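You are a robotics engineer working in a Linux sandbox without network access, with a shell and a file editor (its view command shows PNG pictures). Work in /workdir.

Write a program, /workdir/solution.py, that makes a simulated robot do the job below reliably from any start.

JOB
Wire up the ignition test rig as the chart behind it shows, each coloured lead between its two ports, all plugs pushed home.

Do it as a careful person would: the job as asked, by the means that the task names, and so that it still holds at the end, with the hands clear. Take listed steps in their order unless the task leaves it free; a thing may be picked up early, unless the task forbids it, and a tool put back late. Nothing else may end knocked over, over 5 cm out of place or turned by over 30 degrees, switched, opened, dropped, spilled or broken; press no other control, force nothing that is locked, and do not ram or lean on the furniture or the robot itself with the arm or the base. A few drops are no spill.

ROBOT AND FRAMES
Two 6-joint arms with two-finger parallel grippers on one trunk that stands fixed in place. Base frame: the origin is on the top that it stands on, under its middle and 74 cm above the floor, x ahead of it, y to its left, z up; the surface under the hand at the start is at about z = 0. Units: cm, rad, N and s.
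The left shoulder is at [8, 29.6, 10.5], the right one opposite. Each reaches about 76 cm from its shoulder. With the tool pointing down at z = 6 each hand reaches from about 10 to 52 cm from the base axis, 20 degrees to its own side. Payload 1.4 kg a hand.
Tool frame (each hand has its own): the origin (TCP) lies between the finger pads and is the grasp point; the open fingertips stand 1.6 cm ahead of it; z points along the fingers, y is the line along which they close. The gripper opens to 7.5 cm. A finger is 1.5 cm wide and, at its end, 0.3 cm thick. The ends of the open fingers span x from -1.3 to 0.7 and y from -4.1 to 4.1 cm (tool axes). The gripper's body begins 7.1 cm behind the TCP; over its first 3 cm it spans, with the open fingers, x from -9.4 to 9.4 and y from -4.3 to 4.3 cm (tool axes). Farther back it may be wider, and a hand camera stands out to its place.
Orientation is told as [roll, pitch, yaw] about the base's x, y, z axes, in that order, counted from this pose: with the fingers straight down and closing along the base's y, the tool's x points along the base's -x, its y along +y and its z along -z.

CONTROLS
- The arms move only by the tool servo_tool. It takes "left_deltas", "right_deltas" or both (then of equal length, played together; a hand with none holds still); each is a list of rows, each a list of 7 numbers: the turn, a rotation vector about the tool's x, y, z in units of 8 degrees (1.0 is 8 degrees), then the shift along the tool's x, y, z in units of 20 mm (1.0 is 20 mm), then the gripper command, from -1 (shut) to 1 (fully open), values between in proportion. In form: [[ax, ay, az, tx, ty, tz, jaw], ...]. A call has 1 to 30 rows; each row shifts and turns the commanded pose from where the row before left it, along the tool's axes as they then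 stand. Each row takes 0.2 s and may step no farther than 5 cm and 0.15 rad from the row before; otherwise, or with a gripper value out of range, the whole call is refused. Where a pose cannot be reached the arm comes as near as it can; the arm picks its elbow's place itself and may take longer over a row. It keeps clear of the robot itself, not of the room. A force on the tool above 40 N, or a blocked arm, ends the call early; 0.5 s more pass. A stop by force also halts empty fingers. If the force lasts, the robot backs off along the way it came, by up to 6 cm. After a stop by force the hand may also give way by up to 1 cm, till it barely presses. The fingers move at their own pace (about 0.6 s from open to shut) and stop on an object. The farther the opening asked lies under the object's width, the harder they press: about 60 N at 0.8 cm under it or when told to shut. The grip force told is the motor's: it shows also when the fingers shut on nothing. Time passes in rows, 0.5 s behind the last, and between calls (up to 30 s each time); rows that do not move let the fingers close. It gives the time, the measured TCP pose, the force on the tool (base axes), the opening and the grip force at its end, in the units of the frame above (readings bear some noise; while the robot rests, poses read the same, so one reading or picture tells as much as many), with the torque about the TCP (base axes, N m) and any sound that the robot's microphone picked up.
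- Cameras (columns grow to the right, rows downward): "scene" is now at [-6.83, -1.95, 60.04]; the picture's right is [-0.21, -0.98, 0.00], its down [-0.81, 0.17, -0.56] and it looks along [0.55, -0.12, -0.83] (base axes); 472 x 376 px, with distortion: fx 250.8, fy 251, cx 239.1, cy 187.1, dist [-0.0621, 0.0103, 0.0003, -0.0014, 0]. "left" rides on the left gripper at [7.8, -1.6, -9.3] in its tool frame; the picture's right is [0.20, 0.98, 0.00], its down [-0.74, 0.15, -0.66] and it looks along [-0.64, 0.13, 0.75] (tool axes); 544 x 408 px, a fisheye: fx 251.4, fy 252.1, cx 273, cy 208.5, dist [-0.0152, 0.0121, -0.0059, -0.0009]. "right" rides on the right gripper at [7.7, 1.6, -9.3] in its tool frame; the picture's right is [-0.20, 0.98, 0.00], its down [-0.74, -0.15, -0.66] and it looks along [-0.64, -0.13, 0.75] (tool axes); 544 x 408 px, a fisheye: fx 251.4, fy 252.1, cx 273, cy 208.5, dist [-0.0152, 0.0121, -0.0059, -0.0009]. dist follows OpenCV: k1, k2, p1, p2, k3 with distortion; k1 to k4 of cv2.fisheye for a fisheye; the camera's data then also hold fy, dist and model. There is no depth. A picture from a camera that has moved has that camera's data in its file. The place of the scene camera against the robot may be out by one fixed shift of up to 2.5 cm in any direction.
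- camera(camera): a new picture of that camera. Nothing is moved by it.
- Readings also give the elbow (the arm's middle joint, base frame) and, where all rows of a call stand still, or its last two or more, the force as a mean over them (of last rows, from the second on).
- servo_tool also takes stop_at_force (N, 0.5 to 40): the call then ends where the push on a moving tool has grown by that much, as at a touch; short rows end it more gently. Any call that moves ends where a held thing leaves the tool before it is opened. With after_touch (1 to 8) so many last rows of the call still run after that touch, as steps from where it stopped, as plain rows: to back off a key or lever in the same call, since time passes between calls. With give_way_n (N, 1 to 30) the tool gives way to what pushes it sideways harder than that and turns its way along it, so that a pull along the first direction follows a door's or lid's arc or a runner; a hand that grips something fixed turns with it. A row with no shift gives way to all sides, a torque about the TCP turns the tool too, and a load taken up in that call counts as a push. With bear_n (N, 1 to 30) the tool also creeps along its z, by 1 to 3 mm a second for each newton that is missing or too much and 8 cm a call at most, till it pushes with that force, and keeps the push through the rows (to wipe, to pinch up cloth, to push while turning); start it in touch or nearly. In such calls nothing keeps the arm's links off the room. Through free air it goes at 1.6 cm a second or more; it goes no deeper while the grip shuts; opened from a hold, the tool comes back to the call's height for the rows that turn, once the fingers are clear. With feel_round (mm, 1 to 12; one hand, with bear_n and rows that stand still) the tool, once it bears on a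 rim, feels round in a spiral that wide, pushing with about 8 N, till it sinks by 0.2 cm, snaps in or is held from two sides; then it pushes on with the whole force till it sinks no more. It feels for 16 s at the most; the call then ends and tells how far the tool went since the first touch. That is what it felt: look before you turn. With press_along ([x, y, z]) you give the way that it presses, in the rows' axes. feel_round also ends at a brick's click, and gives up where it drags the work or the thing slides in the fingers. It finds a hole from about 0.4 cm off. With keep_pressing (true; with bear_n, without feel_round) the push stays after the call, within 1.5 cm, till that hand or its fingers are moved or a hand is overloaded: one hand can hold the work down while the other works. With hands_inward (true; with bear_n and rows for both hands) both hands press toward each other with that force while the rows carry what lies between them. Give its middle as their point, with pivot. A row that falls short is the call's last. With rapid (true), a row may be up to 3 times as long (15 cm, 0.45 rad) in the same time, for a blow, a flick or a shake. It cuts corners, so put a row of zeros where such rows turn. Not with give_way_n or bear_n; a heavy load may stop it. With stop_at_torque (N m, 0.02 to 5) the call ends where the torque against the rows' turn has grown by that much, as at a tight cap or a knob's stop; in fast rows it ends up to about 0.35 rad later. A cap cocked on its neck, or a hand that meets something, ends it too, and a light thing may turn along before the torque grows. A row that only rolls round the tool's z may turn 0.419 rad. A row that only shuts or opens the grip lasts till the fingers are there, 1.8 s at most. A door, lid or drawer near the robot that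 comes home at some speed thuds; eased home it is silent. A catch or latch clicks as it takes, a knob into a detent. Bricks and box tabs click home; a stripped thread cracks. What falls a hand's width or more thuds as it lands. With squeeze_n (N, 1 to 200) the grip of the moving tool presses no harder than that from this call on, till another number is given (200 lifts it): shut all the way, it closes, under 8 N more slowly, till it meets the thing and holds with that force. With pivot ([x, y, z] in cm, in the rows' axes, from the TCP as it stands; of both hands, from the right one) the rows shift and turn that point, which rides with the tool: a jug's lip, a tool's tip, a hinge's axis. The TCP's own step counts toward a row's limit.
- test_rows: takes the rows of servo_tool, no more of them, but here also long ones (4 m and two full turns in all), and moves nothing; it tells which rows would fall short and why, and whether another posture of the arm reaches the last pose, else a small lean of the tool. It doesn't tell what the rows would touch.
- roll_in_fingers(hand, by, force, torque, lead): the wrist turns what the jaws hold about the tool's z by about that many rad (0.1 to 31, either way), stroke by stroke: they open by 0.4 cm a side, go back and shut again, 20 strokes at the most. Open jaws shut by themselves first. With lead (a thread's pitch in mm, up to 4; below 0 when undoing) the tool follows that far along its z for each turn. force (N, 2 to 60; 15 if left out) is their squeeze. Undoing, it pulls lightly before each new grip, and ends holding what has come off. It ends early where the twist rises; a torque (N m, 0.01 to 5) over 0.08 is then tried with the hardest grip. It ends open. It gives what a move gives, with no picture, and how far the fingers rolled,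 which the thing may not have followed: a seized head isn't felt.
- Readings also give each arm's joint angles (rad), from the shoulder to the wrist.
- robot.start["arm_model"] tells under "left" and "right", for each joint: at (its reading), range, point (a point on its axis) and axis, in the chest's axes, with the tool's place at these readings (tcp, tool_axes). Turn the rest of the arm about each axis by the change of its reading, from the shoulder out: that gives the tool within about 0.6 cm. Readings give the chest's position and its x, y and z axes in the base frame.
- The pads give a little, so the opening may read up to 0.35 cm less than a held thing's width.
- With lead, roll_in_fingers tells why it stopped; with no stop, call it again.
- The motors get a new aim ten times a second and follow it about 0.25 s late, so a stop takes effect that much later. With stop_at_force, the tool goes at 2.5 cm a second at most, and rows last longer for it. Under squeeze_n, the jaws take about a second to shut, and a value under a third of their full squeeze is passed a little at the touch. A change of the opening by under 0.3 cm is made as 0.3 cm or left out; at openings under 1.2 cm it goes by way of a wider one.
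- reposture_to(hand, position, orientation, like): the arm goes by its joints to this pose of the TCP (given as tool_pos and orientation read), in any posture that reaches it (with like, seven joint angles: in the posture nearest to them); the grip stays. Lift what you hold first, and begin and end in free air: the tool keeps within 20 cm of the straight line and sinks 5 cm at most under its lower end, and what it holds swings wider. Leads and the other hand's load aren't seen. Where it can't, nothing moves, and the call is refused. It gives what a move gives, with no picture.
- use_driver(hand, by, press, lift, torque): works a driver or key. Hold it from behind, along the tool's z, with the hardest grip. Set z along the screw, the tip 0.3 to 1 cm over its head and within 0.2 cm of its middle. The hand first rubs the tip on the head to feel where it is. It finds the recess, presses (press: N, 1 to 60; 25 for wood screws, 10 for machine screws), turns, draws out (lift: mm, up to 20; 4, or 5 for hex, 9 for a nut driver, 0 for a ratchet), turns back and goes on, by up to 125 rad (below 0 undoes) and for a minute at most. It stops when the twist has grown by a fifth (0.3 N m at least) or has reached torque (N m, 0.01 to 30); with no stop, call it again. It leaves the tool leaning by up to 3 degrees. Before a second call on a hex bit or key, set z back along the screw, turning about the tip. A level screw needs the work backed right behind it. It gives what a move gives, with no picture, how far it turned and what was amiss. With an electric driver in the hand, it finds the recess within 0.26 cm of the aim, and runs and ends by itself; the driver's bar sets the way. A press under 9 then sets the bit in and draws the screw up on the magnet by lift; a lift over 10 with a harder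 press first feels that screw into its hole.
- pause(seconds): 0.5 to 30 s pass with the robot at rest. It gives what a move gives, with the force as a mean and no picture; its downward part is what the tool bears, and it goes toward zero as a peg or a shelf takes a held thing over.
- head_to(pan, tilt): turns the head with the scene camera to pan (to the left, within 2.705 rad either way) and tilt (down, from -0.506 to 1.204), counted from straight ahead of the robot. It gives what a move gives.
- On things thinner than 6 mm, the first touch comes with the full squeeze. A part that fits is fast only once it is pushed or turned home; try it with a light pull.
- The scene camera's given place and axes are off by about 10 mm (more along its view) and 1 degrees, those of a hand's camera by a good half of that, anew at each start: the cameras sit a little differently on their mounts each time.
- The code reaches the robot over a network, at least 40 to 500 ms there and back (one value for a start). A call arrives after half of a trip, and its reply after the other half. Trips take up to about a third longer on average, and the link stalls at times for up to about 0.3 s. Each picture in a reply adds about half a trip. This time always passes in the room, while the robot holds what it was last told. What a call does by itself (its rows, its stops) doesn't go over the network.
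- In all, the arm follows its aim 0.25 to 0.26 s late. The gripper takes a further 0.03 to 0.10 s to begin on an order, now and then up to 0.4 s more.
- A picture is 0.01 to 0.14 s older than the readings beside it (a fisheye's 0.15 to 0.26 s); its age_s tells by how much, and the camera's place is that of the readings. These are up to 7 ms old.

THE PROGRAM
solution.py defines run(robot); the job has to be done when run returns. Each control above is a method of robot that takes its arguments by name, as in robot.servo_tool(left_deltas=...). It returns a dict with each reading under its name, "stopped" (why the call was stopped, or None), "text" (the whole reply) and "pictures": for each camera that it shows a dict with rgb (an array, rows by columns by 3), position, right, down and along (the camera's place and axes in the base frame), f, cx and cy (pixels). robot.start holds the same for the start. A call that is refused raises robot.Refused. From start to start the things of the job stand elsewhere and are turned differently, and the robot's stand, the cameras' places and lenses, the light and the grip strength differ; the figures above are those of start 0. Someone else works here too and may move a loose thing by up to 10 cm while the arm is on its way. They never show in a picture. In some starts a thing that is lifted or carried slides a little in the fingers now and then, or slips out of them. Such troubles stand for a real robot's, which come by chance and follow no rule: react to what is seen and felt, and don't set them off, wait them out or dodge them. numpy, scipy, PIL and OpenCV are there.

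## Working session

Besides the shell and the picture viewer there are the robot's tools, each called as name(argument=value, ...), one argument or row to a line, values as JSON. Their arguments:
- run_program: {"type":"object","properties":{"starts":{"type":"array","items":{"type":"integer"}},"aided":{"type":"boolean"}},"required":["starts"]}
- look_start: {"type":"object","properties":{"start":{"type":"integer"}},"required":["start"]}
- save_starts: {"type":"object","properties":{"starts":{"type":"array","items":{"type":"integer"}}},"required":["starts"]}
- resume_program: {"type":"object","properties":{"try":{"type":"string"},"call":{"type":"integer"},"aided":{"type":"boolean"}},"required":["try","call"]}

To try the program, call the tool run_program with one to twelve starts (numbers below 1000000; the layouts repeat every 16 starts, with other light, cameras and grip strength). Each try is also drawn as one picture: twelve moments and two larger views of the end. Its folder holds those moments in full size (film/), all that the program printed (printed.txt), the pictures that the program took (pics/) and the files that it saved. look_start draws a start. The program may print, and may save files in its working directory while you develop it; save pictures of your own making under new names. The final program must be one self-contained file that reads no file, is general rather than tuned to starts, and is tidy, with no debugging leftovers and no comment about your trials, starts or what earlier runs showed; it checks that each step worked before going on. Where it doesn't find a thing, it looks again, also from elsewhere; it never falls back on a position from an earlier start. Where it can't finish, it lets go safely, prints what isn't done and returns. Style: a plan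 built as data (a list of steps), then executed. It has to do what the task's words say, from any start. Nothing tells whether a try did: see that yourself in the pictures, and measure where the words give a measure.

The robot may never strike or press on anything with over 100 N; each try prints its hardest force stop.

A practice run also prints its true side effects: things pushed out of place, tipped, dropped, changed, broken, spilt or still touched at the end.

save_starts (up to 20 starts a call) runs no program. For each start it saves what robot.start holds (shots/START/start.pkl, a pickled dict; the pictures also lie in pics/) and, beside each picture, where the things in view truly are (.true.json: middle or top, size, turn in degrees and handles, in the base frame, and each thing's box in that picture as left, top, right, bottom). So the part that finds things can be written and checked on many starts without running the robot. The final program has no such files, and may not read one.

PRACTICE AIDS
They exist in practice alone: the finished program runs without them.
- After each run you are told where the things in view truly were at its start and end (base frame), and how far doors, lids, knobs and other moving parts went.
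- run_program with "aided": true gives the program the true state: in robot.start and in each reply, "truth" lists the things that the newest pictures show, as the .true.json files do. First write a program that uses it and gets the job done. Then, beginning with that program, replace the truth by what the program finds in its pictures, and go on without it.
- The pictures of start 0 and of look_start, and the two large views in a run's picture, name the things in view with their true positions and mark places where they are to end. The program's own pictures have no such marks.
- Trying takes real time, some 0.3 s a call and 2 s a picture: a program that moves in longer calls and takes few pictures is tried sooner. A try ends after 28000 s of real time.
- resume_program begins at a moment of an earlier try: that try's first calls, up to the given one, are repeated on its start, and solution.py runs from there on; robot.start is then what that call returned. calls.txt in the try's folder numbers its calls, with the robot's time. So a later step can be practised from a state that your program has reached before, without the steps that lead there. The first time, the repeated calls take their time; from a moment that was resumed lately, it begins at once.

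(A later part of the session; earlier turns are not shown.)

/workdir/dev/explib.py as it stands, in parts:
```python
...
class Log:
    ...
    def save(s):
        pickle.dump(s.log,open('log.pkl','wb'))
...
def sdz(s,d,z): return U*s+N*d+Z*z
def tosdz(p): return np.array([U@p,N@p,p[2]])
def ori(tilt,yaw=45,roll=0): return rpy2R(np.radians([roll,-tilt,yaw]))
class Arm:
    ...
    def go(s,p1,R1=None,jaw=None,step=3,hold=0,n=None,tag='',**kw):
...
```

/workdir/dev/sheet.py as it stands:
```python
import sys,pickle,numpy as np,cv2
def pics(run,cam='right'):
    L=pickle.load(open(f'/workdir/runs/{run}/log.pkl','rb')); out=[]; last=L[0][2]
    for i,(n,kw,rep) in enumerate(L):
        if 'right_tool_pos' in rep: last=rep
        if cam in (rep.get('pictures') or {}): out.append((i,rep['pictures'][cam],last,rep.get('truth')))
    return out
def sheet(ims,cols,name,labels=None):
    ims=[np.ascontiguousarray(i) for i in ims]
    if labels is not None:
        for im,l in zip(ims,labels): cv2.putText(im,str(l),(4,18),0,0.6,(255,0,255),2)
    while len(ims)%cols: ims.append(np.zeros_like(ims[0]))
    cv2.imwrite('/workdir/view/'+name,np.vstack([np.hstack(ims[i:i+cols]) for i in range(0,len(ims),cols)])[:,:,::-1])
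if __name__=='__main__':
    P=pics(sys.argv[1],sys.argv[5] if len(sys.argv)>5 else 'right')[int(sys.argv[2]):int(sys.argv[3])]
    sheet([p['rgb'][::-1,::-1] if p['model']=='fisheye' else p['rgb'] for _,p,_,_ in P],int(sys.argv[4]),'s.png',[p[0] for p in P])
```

View /workdir/view/s1.png

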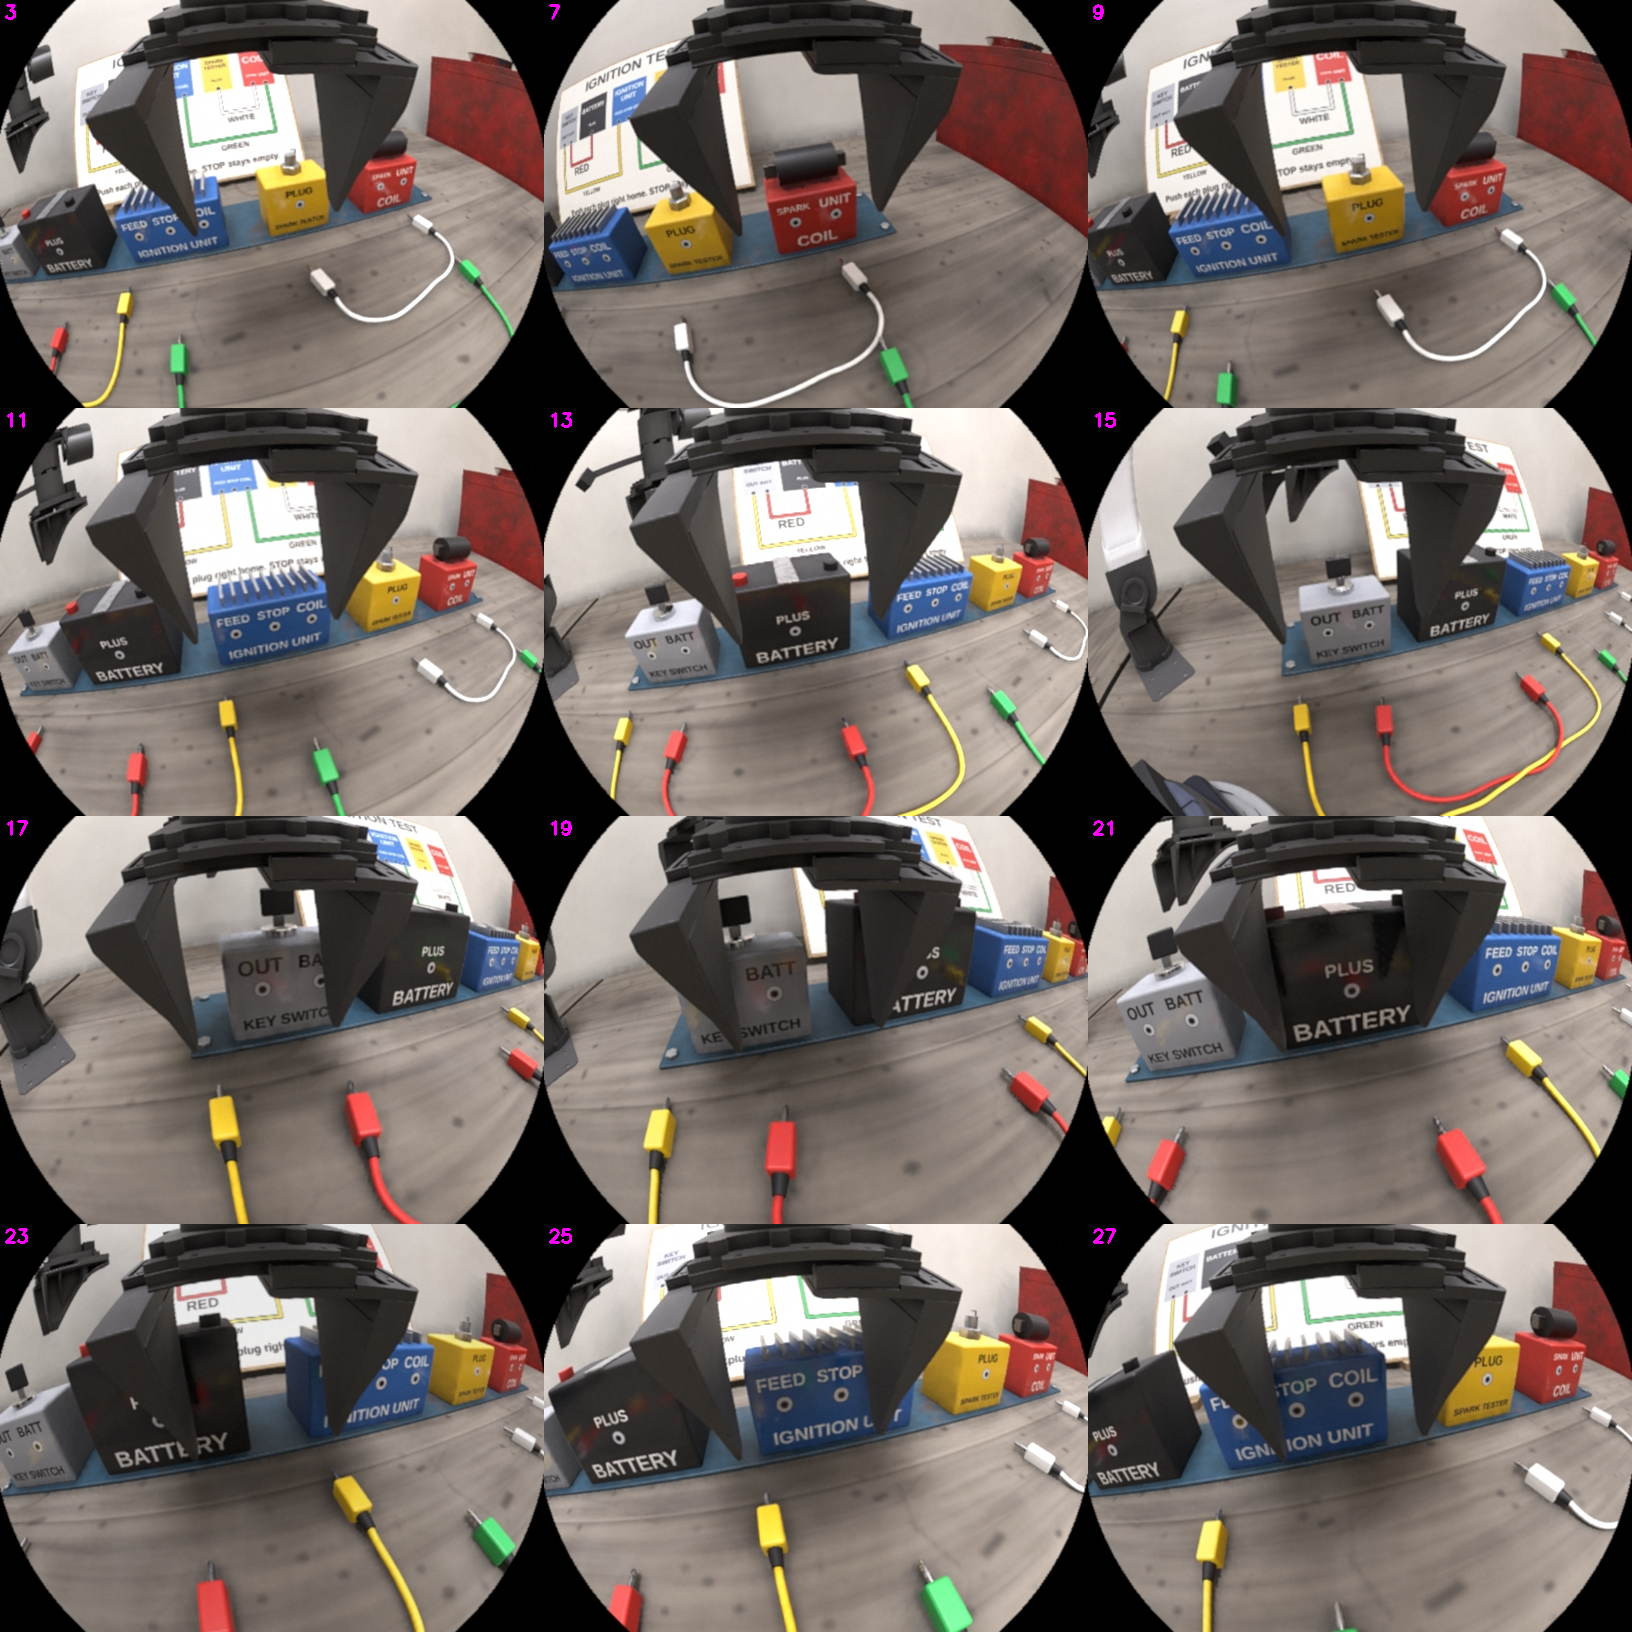

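View /workdir/view/s.png

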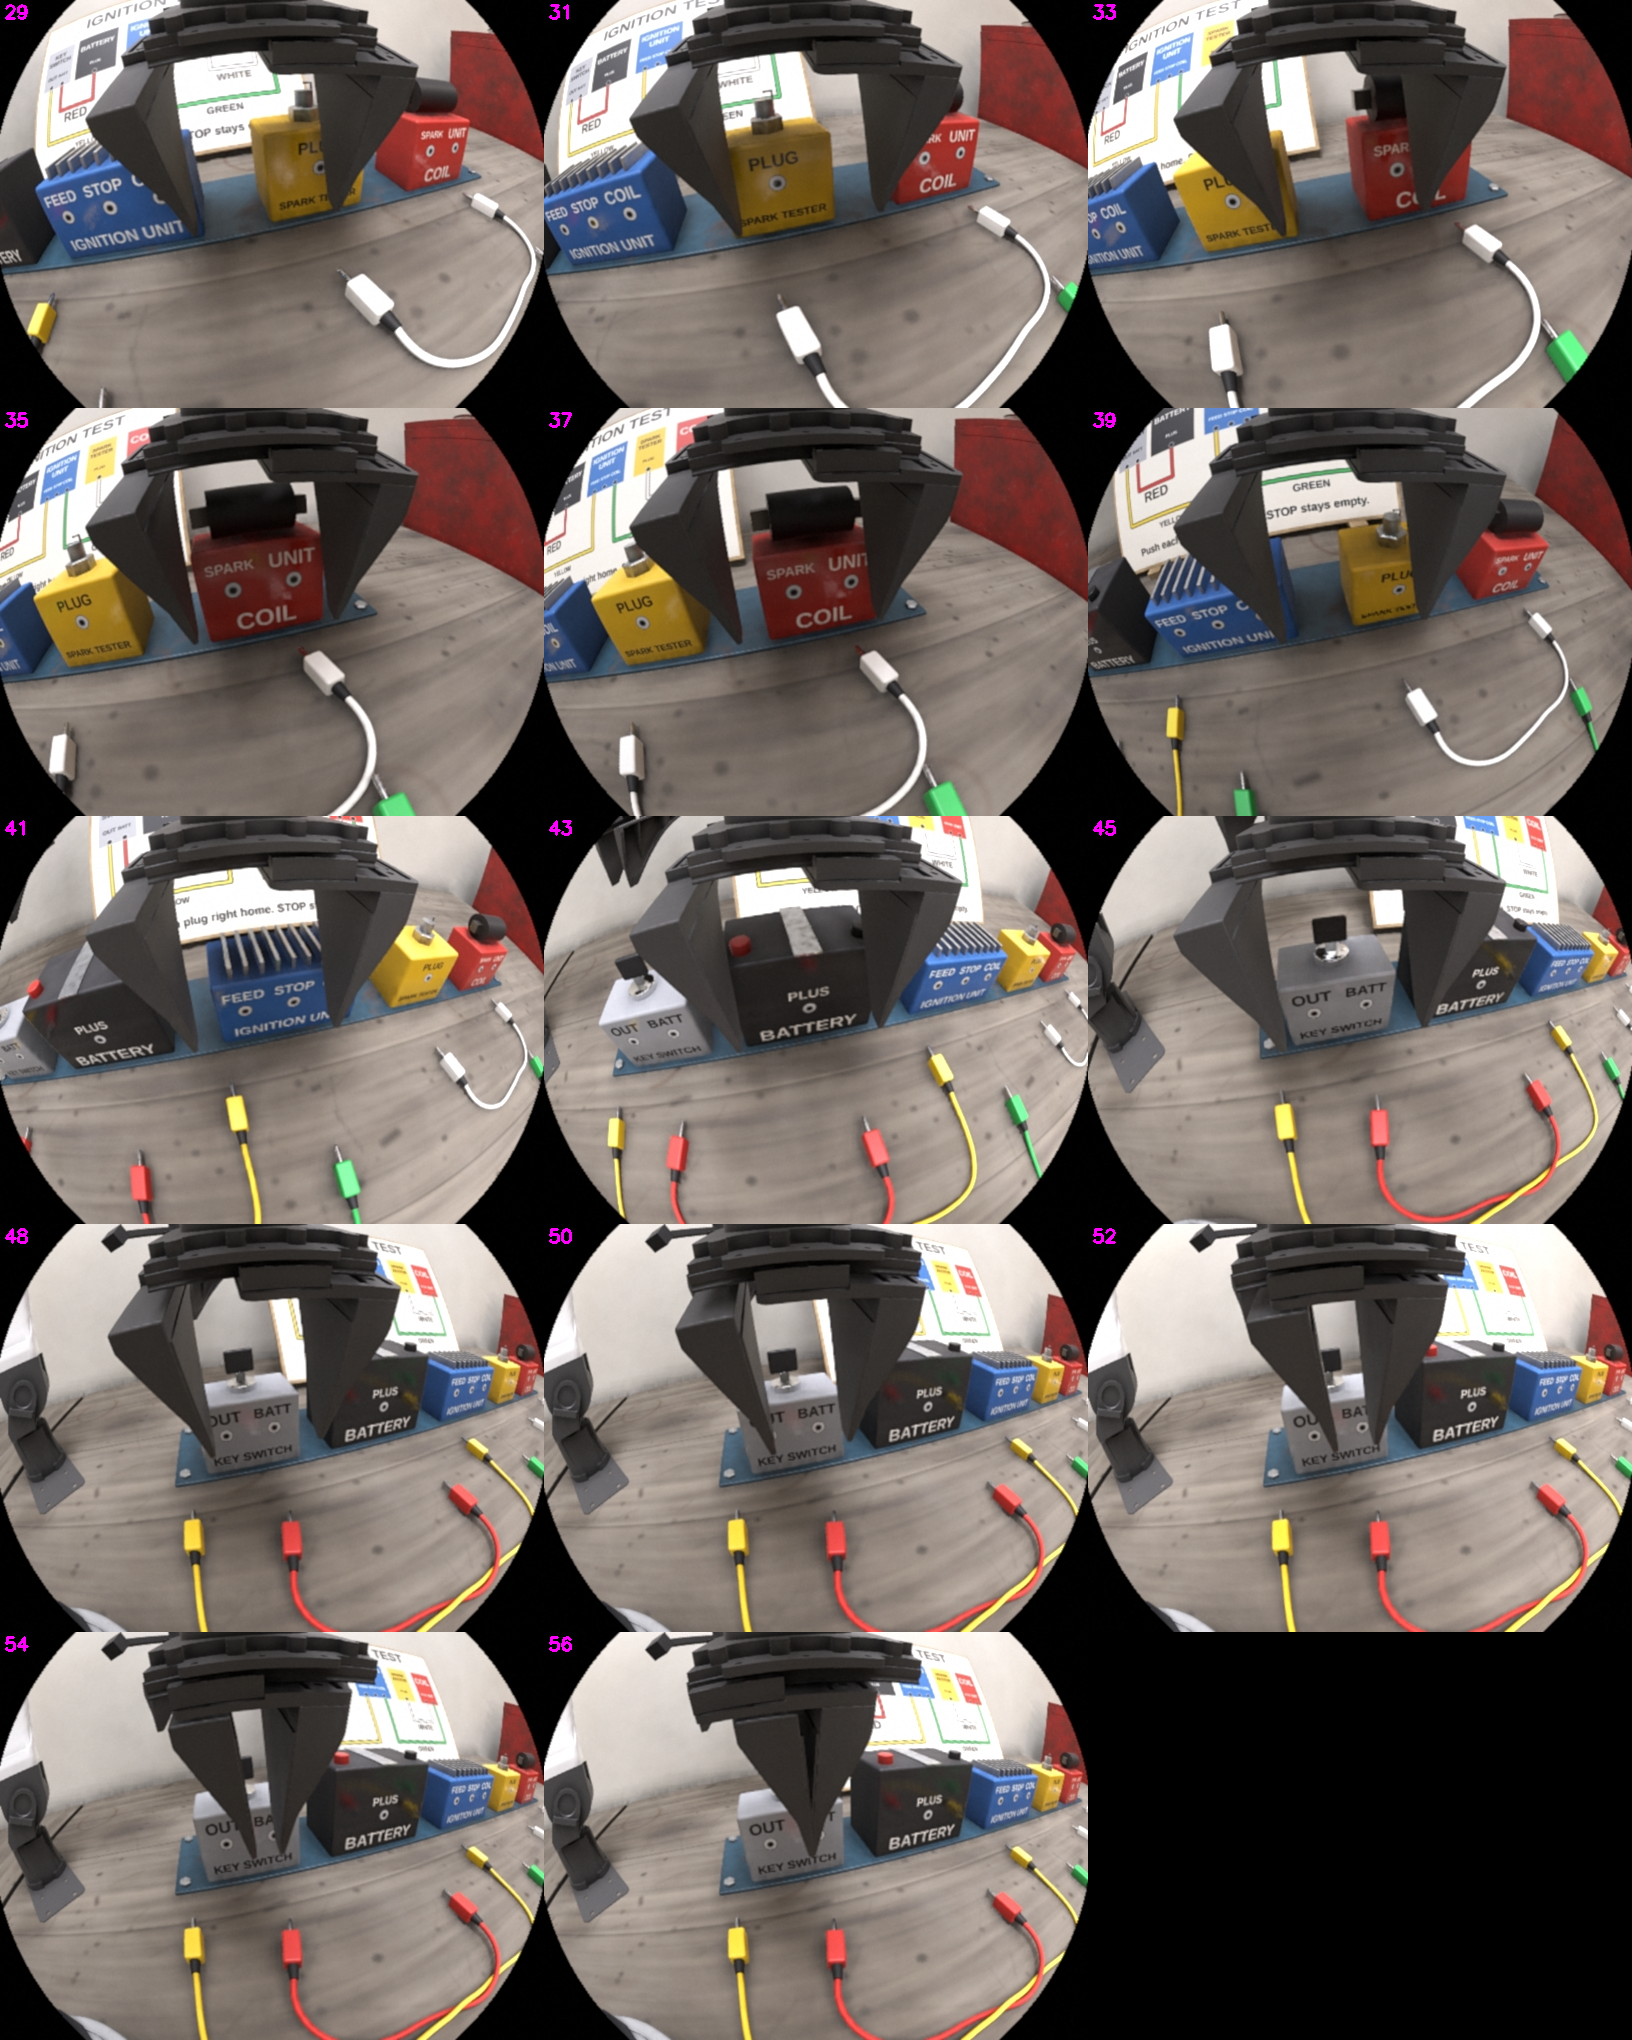

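```bash
cd /workdir/dev; cat > cam.py <<'EOF'
from explib import *
from sheet import *
class Cam:
    def __init__(s,pic):
        s.pic=pic; s.rgb=pic['rgb']; s.p=np.array(pic['position'],float)
        M=np.array([pic['right'],pic['down'],pic['along']],float).T
        s.R=Rot.from_matrix(M).as_matrix()
        s.f=np.array([pic['f'],pic.get('fy',pic['f'])]); s.c=np.array([pic['cx'],pic['cy']]); s.k=np.array(pic['dist']); s.fish=pic['model']=='fisheye'
    def moved(s,x):
        import copy; c=copy.copy(s); c.p=s.p+x[:3]; c.R=cv2.Rodrigues(np.array(x[3:6],float))[0]@s.R; return c
    def proj(s,X):
        Y=(np.asarray(X,float)-s.p)@s.R
        r=np.hypot(Y[...,0],Y[...,1])+1e-12
        k=s.k
        if s.fish:
            t=np.arctan2(r,Y[...,2]); t2=t*t
            g=t*(1+t2*(k[0]+t2*(k[1]+t2*(k[2]+t2*k[3]))))/r
            return Y[...,:2]*g[...,None]*s.f+s.c
        x=Y[...,0]/Y[...,2];y=Y[...,1]/Y[...,2];r2=x*x+y*y
        g=1+r2*(k[0]+r2*(k[1]+r2*k[4]))
        return np.stack([x*g+2*k[2]*x*y+k[3]*(r2+2*x*x),y*g+k[2]*(r2+2*y*y)+2*k[3]*x*y],-1)*s.f+s.c
    def ray(s,px):
        m=(np.asarray(px,float)-s.c)/s.f;k=s.k
        td=np.linalg.norm(m,axis=-1)+1e-12;t=td.copy()
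        for _ in range(8):
            t2=t*t;t=td/(1+t2*(k[0]+t2*(k[1]+t2*(k[2]+t2*k[3]))))
        return np.concatenate([m*(np.sin(t)/td)[...,None],np.cos(t)[...,None]],-1)@s.R.T
    def warp(s,X,img=None):
        uv=s.proj(X).astype(np.float32)
        return cv2.remap(s.rgb if img is None else img,uv[...,0],uv[...,1],cv2.INTER_CUBIC)
def tri(cams,pxs):
    A=np.zeros((3,3));b=np.zeros(3)
    for c,px in zip(cams,pxs):
        d=c.ray(px);M=np.eye(3)-np.outer(d,d);A+=M;b+=M@c.p
    return np.linalg.solve(A,b)
EOF
cat > t2.py <<'EOF'
from cam import *
P={i:Cam(p) for i,p,_,_ in pics('003_start0')}
def un(x,y,ox,oy): return (543-(x-ox),407-(y-oy))
print('OUT',tosdz(tri([P[15],P[17],P[13],P[21]],[un(1328,632,1088,408),un(262,989,0,816),un(651,655,544,408),un(1148,1030,1088,816)])))
print('BATT',tosdz(tri([P[15],P[19],P[13],P[21]],[un(1369,625,1088,408),un(773,994,544,816),un(685,650,544,408),un(1192,1021,1088,816)])))
print('PLUS',tosdz(tri([P[11],P[17],P[13],P[21],P[25]],[un(119,655,0,408),un(431,967,0,816),un(795,631,544,408),un(1352,990,1088,816),un(619,1438,544,1224)])))
print('FEED',tosdz(tri([P[11],P[21],P[25],P[9]],[un(236,634,0,408),un(1497,970,1088,816),un(785,1405,544,1224),un(1195,253,1088,0)])))
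print('STOP',tosdz(tri([P[11],P[21],P[25],P[9]],[un(274,626,0,408),un(1525,967,1088,816),un(841,1395,544,1224),un(1226,245,1088,0)])))
print('COIL',tosdz(tri([P[11],P[21],P[27],P[9]],[un(310,619,0,408),un(1547,965,1088,816),un(1356,1400,1088,1224),un(1261,239,1088,0)])))
print('PLUG',tosdz(tri([P[7],P[27],P[9]],[un(685,244,544,0),un(1487,1379,1088,1224),un(1369,218,1088,0)])))
print('SPARK',tosdz(tri([P[7],P[3],P[9]],[un(795,222,544,0),un(380,187,0,0),un(1465,197,1088,0)])))
print('UNIT',tosdz(tri([P[7],P[3],P[9]],[un(836,214,544,0),un(404,182,0,0),un(1491,190,1088,0)])))
S,Zz=np.meshgrid(np.arange(2,72,0.04),np.arange(9,-1,-0.04))
X=S[...,None]*U+21*N+Zz[...,None]*Z
sheet([P[i].warp(X) for i in (15,13,11,9,7)],1,'s.png')
EOF
python3 t2.py
```

```text
OUT [ 8.38151795 18.62127522  4.80011065]
BATT [12.28890948 19.04134378  4.56411527]
PLUS [23.40852448 19.1097675   4.47103398]
FEED [35.77231728 19.14446204  4.30296402]
STOP [39.59859203 19.4624356   4.34612229]
COIL [43.49454688 19.72733593  4.23422985]
PLUG [54.18540198 19.08502391  4.4640502 ]
SPARK [65.39341581 19.63859282  4.5716474 ]
UNIT [69.53329924 19.85004151  4.608927  ]
```

View /workdir/view/s.png

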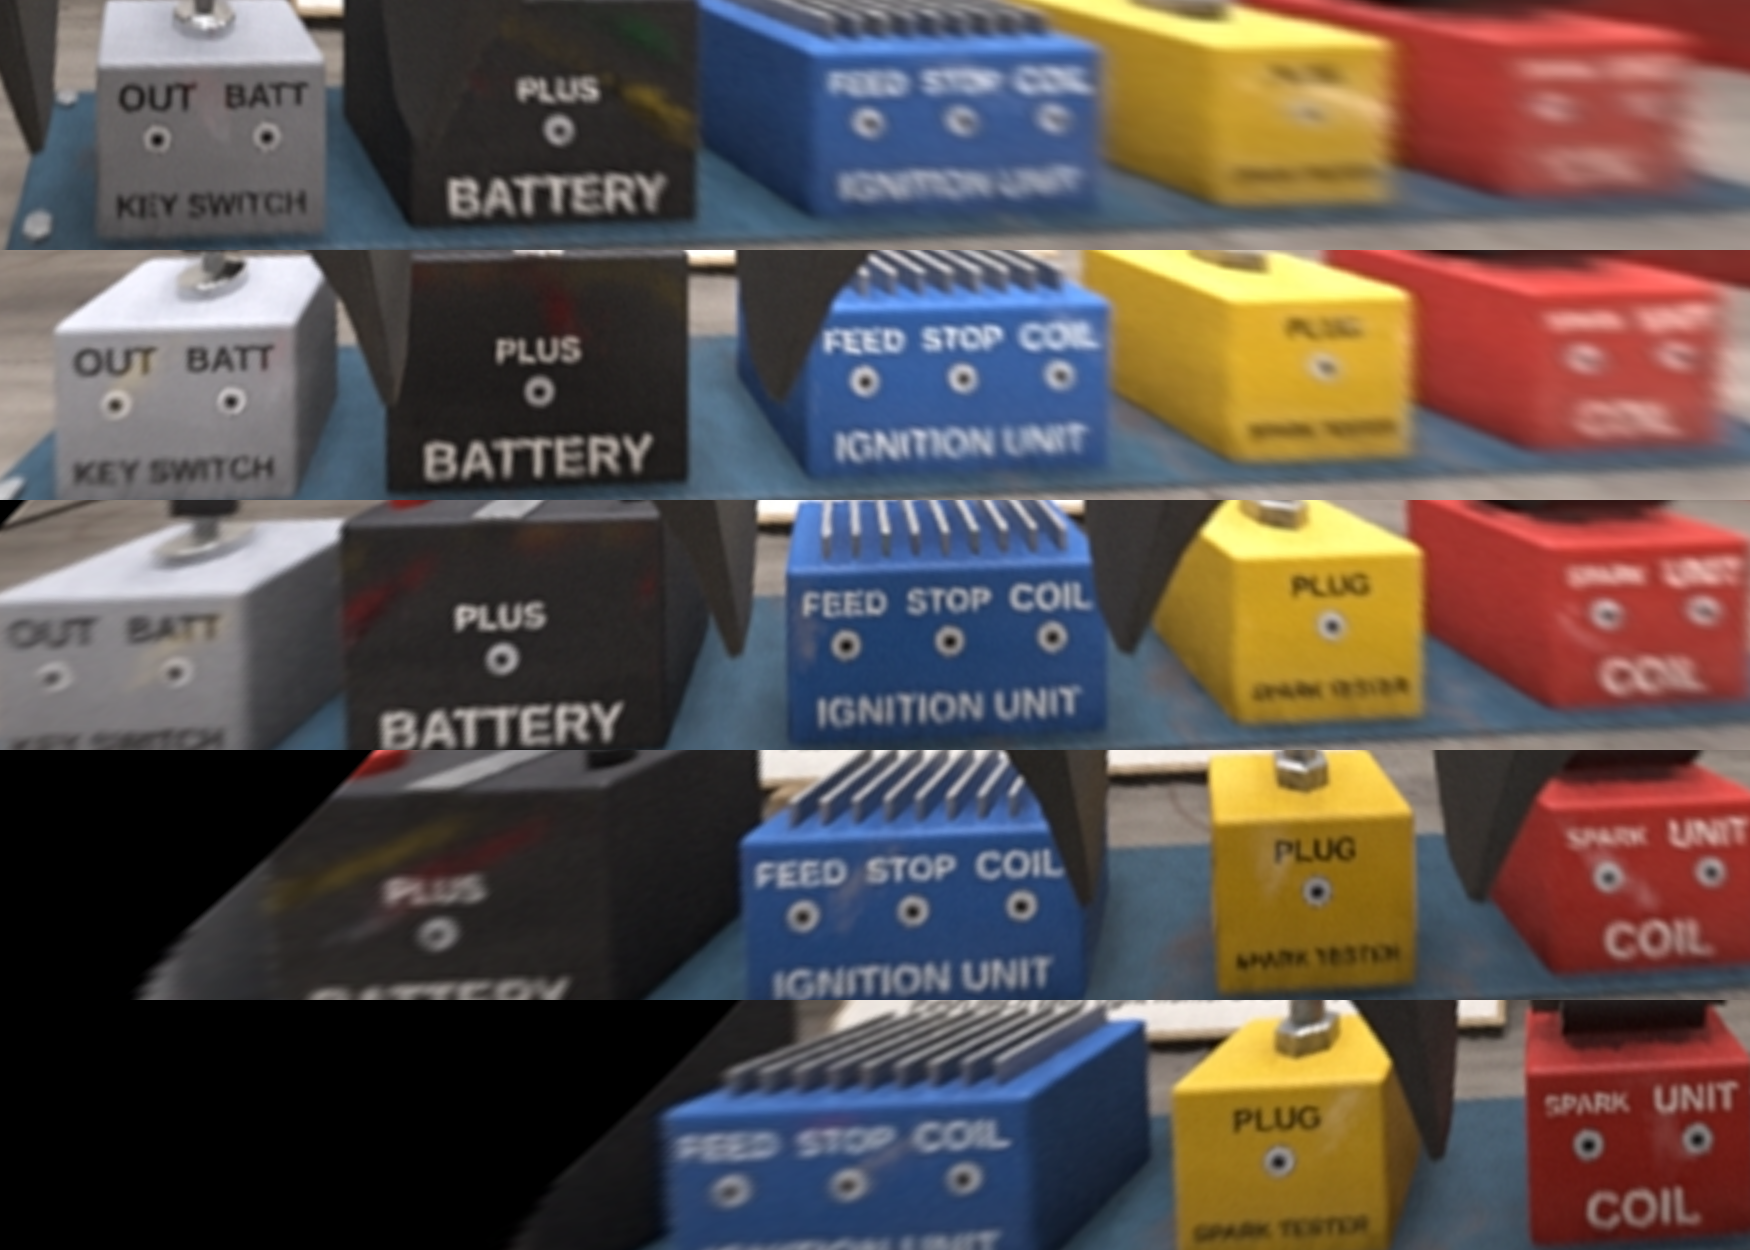

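```bash
cd /workdir/dev; cat > ba.py <<'EOF'
from cam import *
from scipy.optimize import least_squares
from scipy import ndimage as ndi
NAMES='OUT BATT PLUS FEED STOP COIL PLUG SPARK UNIT'.split()
S0=np.array([8.4,12.3,23.4,35.8,39.6,43.4,54.2,65.4,69.3])
RES=0.05
def ringT():
    r=np.hypot(*np.mgrid[-14:15,-14:15])*RES
    t=np.where(r<0.22,0,np.where(r<0.55,1,0.35)).astype(np.float32)
    return cv2.GaussianBlur(t,(0,0),1.5),(r<0.72).astype(np.float32)
T,TM=ringT()
def find_port(c,X,rad=1.6):
    g=np.arange(-rad-.7,rad+.7+1e-6,RES); S,Zz=np.meshgrid(g,-g)
    XX=X+S[...,None]*U+Zz[...,None]*Z
    im=c.warp(XX).astype(np.float32).min(2)
    sc=np.nan_to_num(cv2.matchTemplate(im,T,cv2.TM_CCOEFF_NORMED,mask=TM),posinf=0,neginf=0)
    y,x=np.unravel_index(sc.argmax(),sc.shape)
    if min(y,x)<1 or max(y,x)>len(sc)-2: return None,0
    dx=.5*(sc[y,x-1]-sc[y,x+1])/(sc[y,x-1]-2*sc[y,x]+sc[y,x+1]);dy=.5*(sc[y-1,x]-sc[y+1,x])/(sc[y-1,x]-2*sc[y,x]+sc[y+1,x])
    return c.proj(XX[y+14,x+14]+dx*RES*U-dy*RES*Z),sc[y,x]
def cmask(rgb,col):
    h,s,v=cv2.split(cv2.cvtColor(rgb,cv2.COLOR_RGB2HSV).astype(int))
    if col=='red': return ((h<6)|(h>170))&(s>130)&(v>90)
    if col=='yellow': return (h>18)&(h<35)&(s>110)&(v>110)
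    if col=='green': return (h>50)&(h<85)&(s>90)&(v>70)
    return (s<35)&(v>178)
def find_plug(c,X,col):
    px=c.proj(X); sz=251*1.2/np.linalg.norm(X-c.p)
    if np.linalg.norm(px-c.c)>235 or not(sz*2<px[1]<408-sz*2): return None
    k=max(3,int(sz*0.55))
    m=cv2.morphologyEx(cmask(c.rgb,col).astype(np.uint8),cv2.MORPH_OPEN,cv2.getStructuringElement(cv2.MORPH_ELLIPSE,(k|1,k|1)))
    n,lab,st,ce=cv2.connectedComponentsWithStats(m)
    best=None
    for i in range(1,n):
        if 1.2<st[i,4]/sz**2<3.6 and np.linalg.norm(ce[i]-px)<35 and (best is None or np.linalg.norm(ce[i]-px)<np.linalg.norm(best-px)): best=ce[i]
    return best
if __name__=='__main__':
    run=sys.argv[1]
    PP=[p for p in pics(run) if p[0]>2 and p[0]<47]
    cams=[Cam(p[1]) for p in PP]
    plugs={}
    for p in PP:
        for t in p[3]:
            if 'plug' in t['name']: plugs[(t['name'],tuple(np.round(np.array(t['centre'])/3)))]=t
    plugs=list(plugs.values()); print(len(plugs))
    ports=np.array([sdz(s,19.3,4.4) for s in S0]); xs=np.zeros((len(cams),6))
    for it in range(2):
        obs=[]
        for i,c0 in enumerate(cams):
            c=c0.moved(xs[i])
            for j,X in enumerate(ports):
                v=X-c.p
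                if abs(v@U)>1.5*(v@N): continue
                px,sc=find_port(c,X,1.3 if it==0 else 0.5)
                if sc>0.72: obs.append((i,j,px))
            for j,t in enumerate(plugs):
                px=find_plug(c,np.array(t['centre']),t['name'].split()[0])
                if px is not None: obs.append((i,9+j,px))
        I=np.array([o[0] for o in obs]);Jx=np.array([o[1] for o in obs]);PX=np.array([o[2] for o in obs])
        dirs=np.array([[-np.sin(np.radians(t['yaw'])),np.cos(np.radians(t['yaw'])),0] for t in plugs]);cen=np.array([t['centre'] for t in plugs])
        def res(x):
            pts=np.vstack([x[:27].reshape(9,3),cen+x[27]*dirs+x[28:28+3*len(cen)].reshape(-1,3)]);xx=x[28+3*len(cen):].reshape(-1,6);out=[]
            for i,c in enumerate(cams):
                m=I==i; out.append(((c.moved(xx[i]).proj(pts[Jx[m]])-PX[m])/np.where(Jx[m]<9,0.3,1)[:,None]).ravel())
            return np.concatenate(out+[(xx/np.array([1,1,1,.1,.1,.1])).ravel(),x[28:28+3*len(cen)]/0.04])
        sol=least_squares(res,np.r_[ports.ravel(),0,np.zeros(3*len(cen)),xs.ravel()],loss='soft_l1',max_nfev=40)
        ports=sol.x[:27].reshape(9,3);xs=sol.x[28+3*len(cen):].reshape(-1,6)
        print(len(obs),np.median(np.abs(sol.fun[:2*len(obs)])),sol.x[27])
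    for n,p in zip(NAMES,ports): print(n,tosdz(p).round(2))
    for i,c in enumerate(cams):
        tp=np.array(PP[i][2]['right_tool_pos']); tt=c.p+xs[i,:3]+cv2.Rodrigues(xs[i,3:])[0]@(tp-c.p)
        print(PP[i][0],tosdz(tp).round(1),'cam',tosdz(xs[i,:3]).round(2),np.degrees(tosdz(xs[i,3:])).round(1),'tcp',tosdz(tt-tp).round(2),((I==i)&(Jx<9)).sum(),((I==i)&(Jx>=9)).sum())
    pickle.dump((ports,xs,[p[0] for p in PP]),open(f'ba_{run}.pkl','wb'))
EOF
time python3 ba.py 003_start0
```

```text
8
142 0.3159692633391842 0.3995352396301359
150 0.14554853879118923 -0.166791001028897
OUT [ 9.02 18.42  4.16]
BATT [13.02 18.42  4.15]
PLUS [23.99 18.44  4.11]
FEED [36.17 18.48  4.04]
STOP [39.97 18.49  4.02]
COIL [43.77 18.5   4.  ]
PLUG [54.48 18.57  3.91]
SPARK [65.52 18.58  3.87]
UNIT [69.52 18.58  3.85]
3 [49.   6.9 12.9] cam [-0.29 -0.05  0.1 ] [-1.7  1.4 -2.2] tcp [-0.06 -0.31 -0.25] 7 5
7 [65.9  9.9 11.8] cam [-0.18 -0.33 -0.56] [-0.3  1.8 -2.1] tcp [ 0.02 -0.43 -0.67] 6 3
9 [52.   9.8 12. ] cam [-0.24 -0.09  0.05] [-1.8  1.4 -2.2] tcp [-0.   -0.35 -0.31] 7 4
11 [38.   9.9 11.9] cam [-0.15 -0.25 -0.14] [-1.2  1.  -2. ] tcp [ 0.11 -0.45 -0.39] 5 5
13 [24.1 10.  12. ] cam [-0.1  -0.11  0.02] [-1.8  0.4 -2.2] tcp [ 0.25 -0.38 -0.32] 6 4
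15 [10.   9.9 12. ] cam [ 0.09 -0.24 -0.14] [-1.5  0.1 -1.9] tcp [ 0.43 -0.46 -0.41] 4 4
17 [ 8.1 15.   5. ] cam [ 0.14 -0.77 -0.83] [ 0.9  0.2 -1.6] tcp [ 0.42 -0.73 -0.67] 2 2
19 [14.1 14.9  5. ] cam [ 0.13 -0.29 -0.21] [-1.7 -0.  -2.2] tcp [ 0.53 -0.54 -0.51] 2 4
21 [23. 15.  5.] cam [-0.05 -0.11  0.14] [-2.9  0.3 -2.4] tcp [ 0.36 -0.52 -0.39] 5 2
23 [30.  15.   5.1] cam [-0.13 -0.48 -0.5 ] [-0.   0.6 -2.4] tcp [ 0.24 -0.57 -0.53] 4 1
25 [37.  15.   4.9] cam [-0.1 -0.5 -0.5] [ 0.1  1.  -2.3] tcp [ 0.22 -0.56 -0.5 ] 4 1
27 [42.9 15.1  4.9] cam [-0.19 -0.18  0.08] [-2.2  1.1 -2.2] tcp [ 0.09 -0.49 -0.35] 5 2
29 [49.9 15.   4.9] cam [-0.22 -0.34 -0.2 ] [-1.1  1.2 -2.4] tcp [ 0.08 -0.54 -0.44] 5 1
31 [55.9 15.1  4.9] cam [-0.18 -0.08  0.26] [-3.   1.4 -2.3] tcp [ 0.08 -0.49 -0.32] 6 2
33 [61.9 15.   5. ] cam [-0.21 -0.33 -0.5 ] [-0.2  1.6 -2.2] tcp [ 0.01 -0.42 -0.59] 4 2
35 [67.  15.   4.9] cam [-0.17 -0.34 -0.71] [ 0.3  1.7 -2.2] tcp [ 0.04 -0.38 -0.7 ] 3 1
37 [66.  14.7  5.6] cam [-0.24 -0.41 -0.66] [ 0.2  1.6 -2.3] tcp [-0.03 -0.45 -0.66] 4 1
39 [50.  14.   8.8] cam [-0.24 -0.27 -0.24] [-0.3  0.3 -2.4] tcp [ 0.03 -0.4  -0.3 ] 4 3
41 [36.8 14.2  8.9] cam [-0.13 -0.19 -0.14] [-1.   0.2 -2.2] tcp [ 0.15 -0.42 -0.27] 3 4
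43 [22.9 14.   9.2] cam [-0.12  0.01 -0.02] [-1.8 -0.5 -2.4] tcp [ 0.27 -0.35 -0.24] 5 2
45 [10.8 14.   9.2] cam [-0.15  0.39  0.12] [-3.1 -1.  -2.3] tcp [ 0.33 -0.2  -0.26] 3 3
real	0m8.494s
user	0m13.156s
sys	0m0.525s
```

```bash
cd /workdir; cat >> dev/explib.py <<'EOF'
def plugs(rep,col):
    return [t for t in rep['truth'] if t['name']==col+' plug']
def near(rep,col,p):
    P=plugs(rep,col)
    return min(P,key=lambda t:np.linalg.norm(np.array(t['centre'])-p)) if P else None
def look(r,a,col):
    rep=r.camera(camera='right'); t=near(rep,col,a.p)
    if t: print('    plug',len(r.log)-1,tosdz(np.array(t['centre'])).round(2),t['yaw']+90,t['tilt'],t['foot_top_z'])
    return t
EOF
cat > dev/e3.py <<'EOF'
def run(robot):
    r=Log(robot); a=Arm(r)
    try:
        err=sdz(0.2,-0.5,-0.4)
        a.go(sdz(49,7,13),ori(15))
        R=ori(15,44+2.2)
        c=np.array([32.7,-15.4,0.6]); dirn=N
        g=c-0.3*dirn-1.05*R[:,2]-err
        a.go(g+[0,0,5],R,jaw=-0.2,hold=2); look(r,a,'yellow')
        a.go(g+[0,0,1],R,hold=2); look(r,a,'yellow')
        a.go(g+[0,0,-1.5],R,step=0.2,stop_at_force=4,tag='touch'); look(r,a,'yellow')
        a.go(a.p+[0,0,.15],R,hold=2); look(r,a,'yellow')
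        rep=a.go(a.p,R,jaw=-1,hold=3,tag='close'); look(r,a,'yellow'); print(rep['text'])
        a.go(a.p+[0,0,3.4],ori(15,47.2),hold=2,tag='lift'); t=look(r,a,'yellow')
        for k in range(2):
            a.go(a.p+sdz(36.17,18.48-2.5-0.8,4.03)-t['centre'],hold=2); t=look(r,a,'yellow')
        for k in range(16):
            rep=a.go(a.p+0.25*N,hold=3,tag='in'); look(r,a,'yellow')
            if rep['stopped']: break
        a.go(a.p-0.5*N,hold=3,tag='relax'); look(r,a,'yellow')
        a.go(a.p,jaw=-0.4,hold=3,tag='open'); look(r,a,'yellow')
        a.go(a.p+sdz(0,-1,5),hold=3,tag='up'); look(r,a,'yellow')
        a.go(a.p+sdz(2,-3,0),jaw=1,hold=3,tag='up'); look(r,a,'yellow')
    finally:
        r.save()
EOF
cat dev/explib.py dev/e3.py > solution.py
```

```text
(no output)
```

run_program(
  starts=[0],
  aided=true,
)

```text
start 0: the program ran to its end; ended at 59 s after 57 calls; force stops 0; side effects: none; picture: runs/004_start0/film.png
truly, at the start (base frame, cm): red lead middle [15.0, -10.8, 0.4]; red plug middle [15.6, -1.2, 0.6], turned -58.0 degrees; red plug middle [24.1, -12.9, 0.7], turned -45.0 degrees; yellow lead middle [16.1, -11.9, 0.4]; yellow plug middle [12.3, 4.7, 0.6], turned -45.0 degrees; yellow plug middle [32.7, -15.4, 0.6], turned -46.0 degrees; green lead middle [35.4, -41.3, 0.2]; green plug middle [32.3, -24.5, 0.6], turned -47.0 degrees; green plug middle [51.9, -45.8, 0.6], turned -47.0 degrees; white lead middle [48.7, -40.1, 0.3]; white plug middle [45.3, -30.7, 0.6], turned -33.0 degrees; white plug middle [58.7, -39.5, 0.6], turned -33.0 degrees
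truly, at the end (base frame, cm): red lead middle [16.7, -10.9, 0.4]; red plug middle [15.6, -1.3, 0.6], turned -49.0 degrees; red plug middle [26.5, -12.2, 0.7], turned -43.0 degrees; yellow lead middle [18.7, -11.5, 0.3]; yellow plug middle [12.4, 4.6, 0.6], turned -37.0 degrees; yellow plug middle [36.5, -13.8, 0.6], turned -44.0 degrees; green lead middle [35.4, -41.3, 0.2]; green plug middle [32.3, -24.5, 0.6], turned -47.0 degrees; green plug middle [51.9, -45.8, 0.6], turned -47.0 degrees; white lead middle [48.7, -40.1, 0.3]; white plug middle [45.3, -30.7, 0.6], turned -33.0 degrees; white plug middle [58.7, -39.5, 0.6], turned -33.0 degrees
.1] F [-0.7 -3.5 -1. ] op 1.1 59.9 {}
    plug 27 [36.2  15.98  3.9 ] 45.0 89 [3.3, 4.6]
in t=30.7 cmd [36.08 16.66  4.02] err [-0.12 -0.52  1.16] [-1.4  0.1 -0.2] F [-0.8 -4.2 -0.8] op 1.1 60.5 {}
    plug 29 [36.13 16.05  3.9 ] 45.0 89 [3.2, 4.6]
in t=32.6 cmd [36.08 16.91  4.02] err [-0.13 -0.78  1.15] [-1.9  0.3 -0.1] F [ 0.2 -4.3  1.9] op 1.1 59.3 {}
    plug 31 [36.06 15.98  3.9 ] 45.0 88 [3.2, 4.6]
in t=34.7 cmd [36.08 17.16  4.02] err [-0.13 -1.01  1.2 ] [-2.2  0.4 -0.1] F [ 0.1 -5.9  1.5] op 1.1 59.7 {}
    plug 33 [36.06 15.98  4.  ] 45.0 88 [3.3, 4.7]
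in t=36.6 cmd [36.08 17.41  4.02] err [-0.15 -1.28  1.22] [-2.8  0.5 -0.1] F [-0.3 -7.9  1.8] op 1.1 59.6 {}
    plug 35 [36.06 15.98  4.  ] 45.0 87 [3.3, 4.7]
in t=38.6 cmd [36.08 17.66  4.02] err [-0.17 -1.54  1.25] [-3.6  0.4 -0.3] F [-0.7 -7.2  2.7] op 1.1 60.7 {}
    plug 37 [36.13 15.91  4.  ] 44.0 86 [3.3, 4.8]
in t=40.5 cmd [36.08 17.91  4.02] err [-0.17 -1.81  1.31] [-4.2  0.5 -0.2] F [ 0.1 -7.2  3.4] op 1.1 59.8 {}
    plug 39 [36.06 15.84  4.1 ] 44.0 86 [3.3, 4.9]
in t=42.5 cmd [36.08 18.16  4.02] err [-0.18 -2.06  1.33] [-4.7  0.5 -0.2] F [-0.4 -8.5  3.6] op 1.1 59.7 {}
    plug 41 [36.06 15.84  4.1 ] 44.0 85 [3.3, 4.9]
in t=44.5 cmd [36.08 18.41  4.02] err [-0.19 -2.33  1.36] [-5.2  0.4 -0.3] F [ 0.5 -9.8  3.3] op 1.1 59.7 {}
    plug 43 [36.06 15.84  4.1 ] 44.0 85 [3.3, 5.0]
in t=46.5 cmd [36.08 18.66  4.02] err [-0.21 -2.61  1.38] [-5.8  0.6 -0.3] F [  0.8 -10.1   4.5] op 1.1 60.1 {}
    plug 45 [36.13 15.77  4.2 ] 44.0 84 [3.3, 5.0]
in t=48.5 cmd [36.08 18.91  4.02] err [-0.23 -2.88  1.4 ] [-6.5  0.6 -0.3] F [ -0.2 -11.4   7. ] op 1.1 60.2 {}
    plug 47 [36.06 15.7   4.2 ] 44.0 83 [3.3, 5.1]
in t=50.5 cmd [36.08 19.16  4.02] err [-0.23 -3.15  1.43] [-7.1  0.5 -0.3] F [ -0.4 -10.8   7.3] op 1.1 59.5 {}
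    plug 49 [36.06 15.7   4.3 ] 44.0 83 [3.3, 5.2]
relax t=52.5 cmd [36.08 18.66  4.02] err [-0.2  -2.64  1.38] [-6.1  0.3 -0.4] F [ 0.8 -4.8  8.2] op 1.1 60.0 {}
    plug 51 [36.06 15.7   4.2 ] 44.0 84 [3.3, 5.1]
open t=54.6 cmd [36.08 18.66  4.02] err [-0.54 -2.65  1.42] [-5.9  1.4 -0.1] F [-1.  -5.4  7.1] op 2.28 0.1 {}
    plug 53 [35.57 16.05  0.6 ] 46.0 90 [0.0, 1.2]
up t=56.7 cmd [36.08 17.66  9.02] err [ 0.08 -0.09  1.23] [-0.2 -0.   0. ] F [-0.6 -0.1 -0.6] op 2.32 0.0 {}
    plug 55 [35.57 16.05  0.6 ] 46.0 90 [0.0, 1.2]
up t=58.8 cmd [38.08 14.66  9.02] err [-0.08 -0.13  1.27] [-0.5 -0.1 -0.3] F [1.1 2.3 0.9] op 7.49 0.1 {}
    plug 57 [35.57 16.05  0.6 ] 46.0 90 [0.0, 1.2]
```

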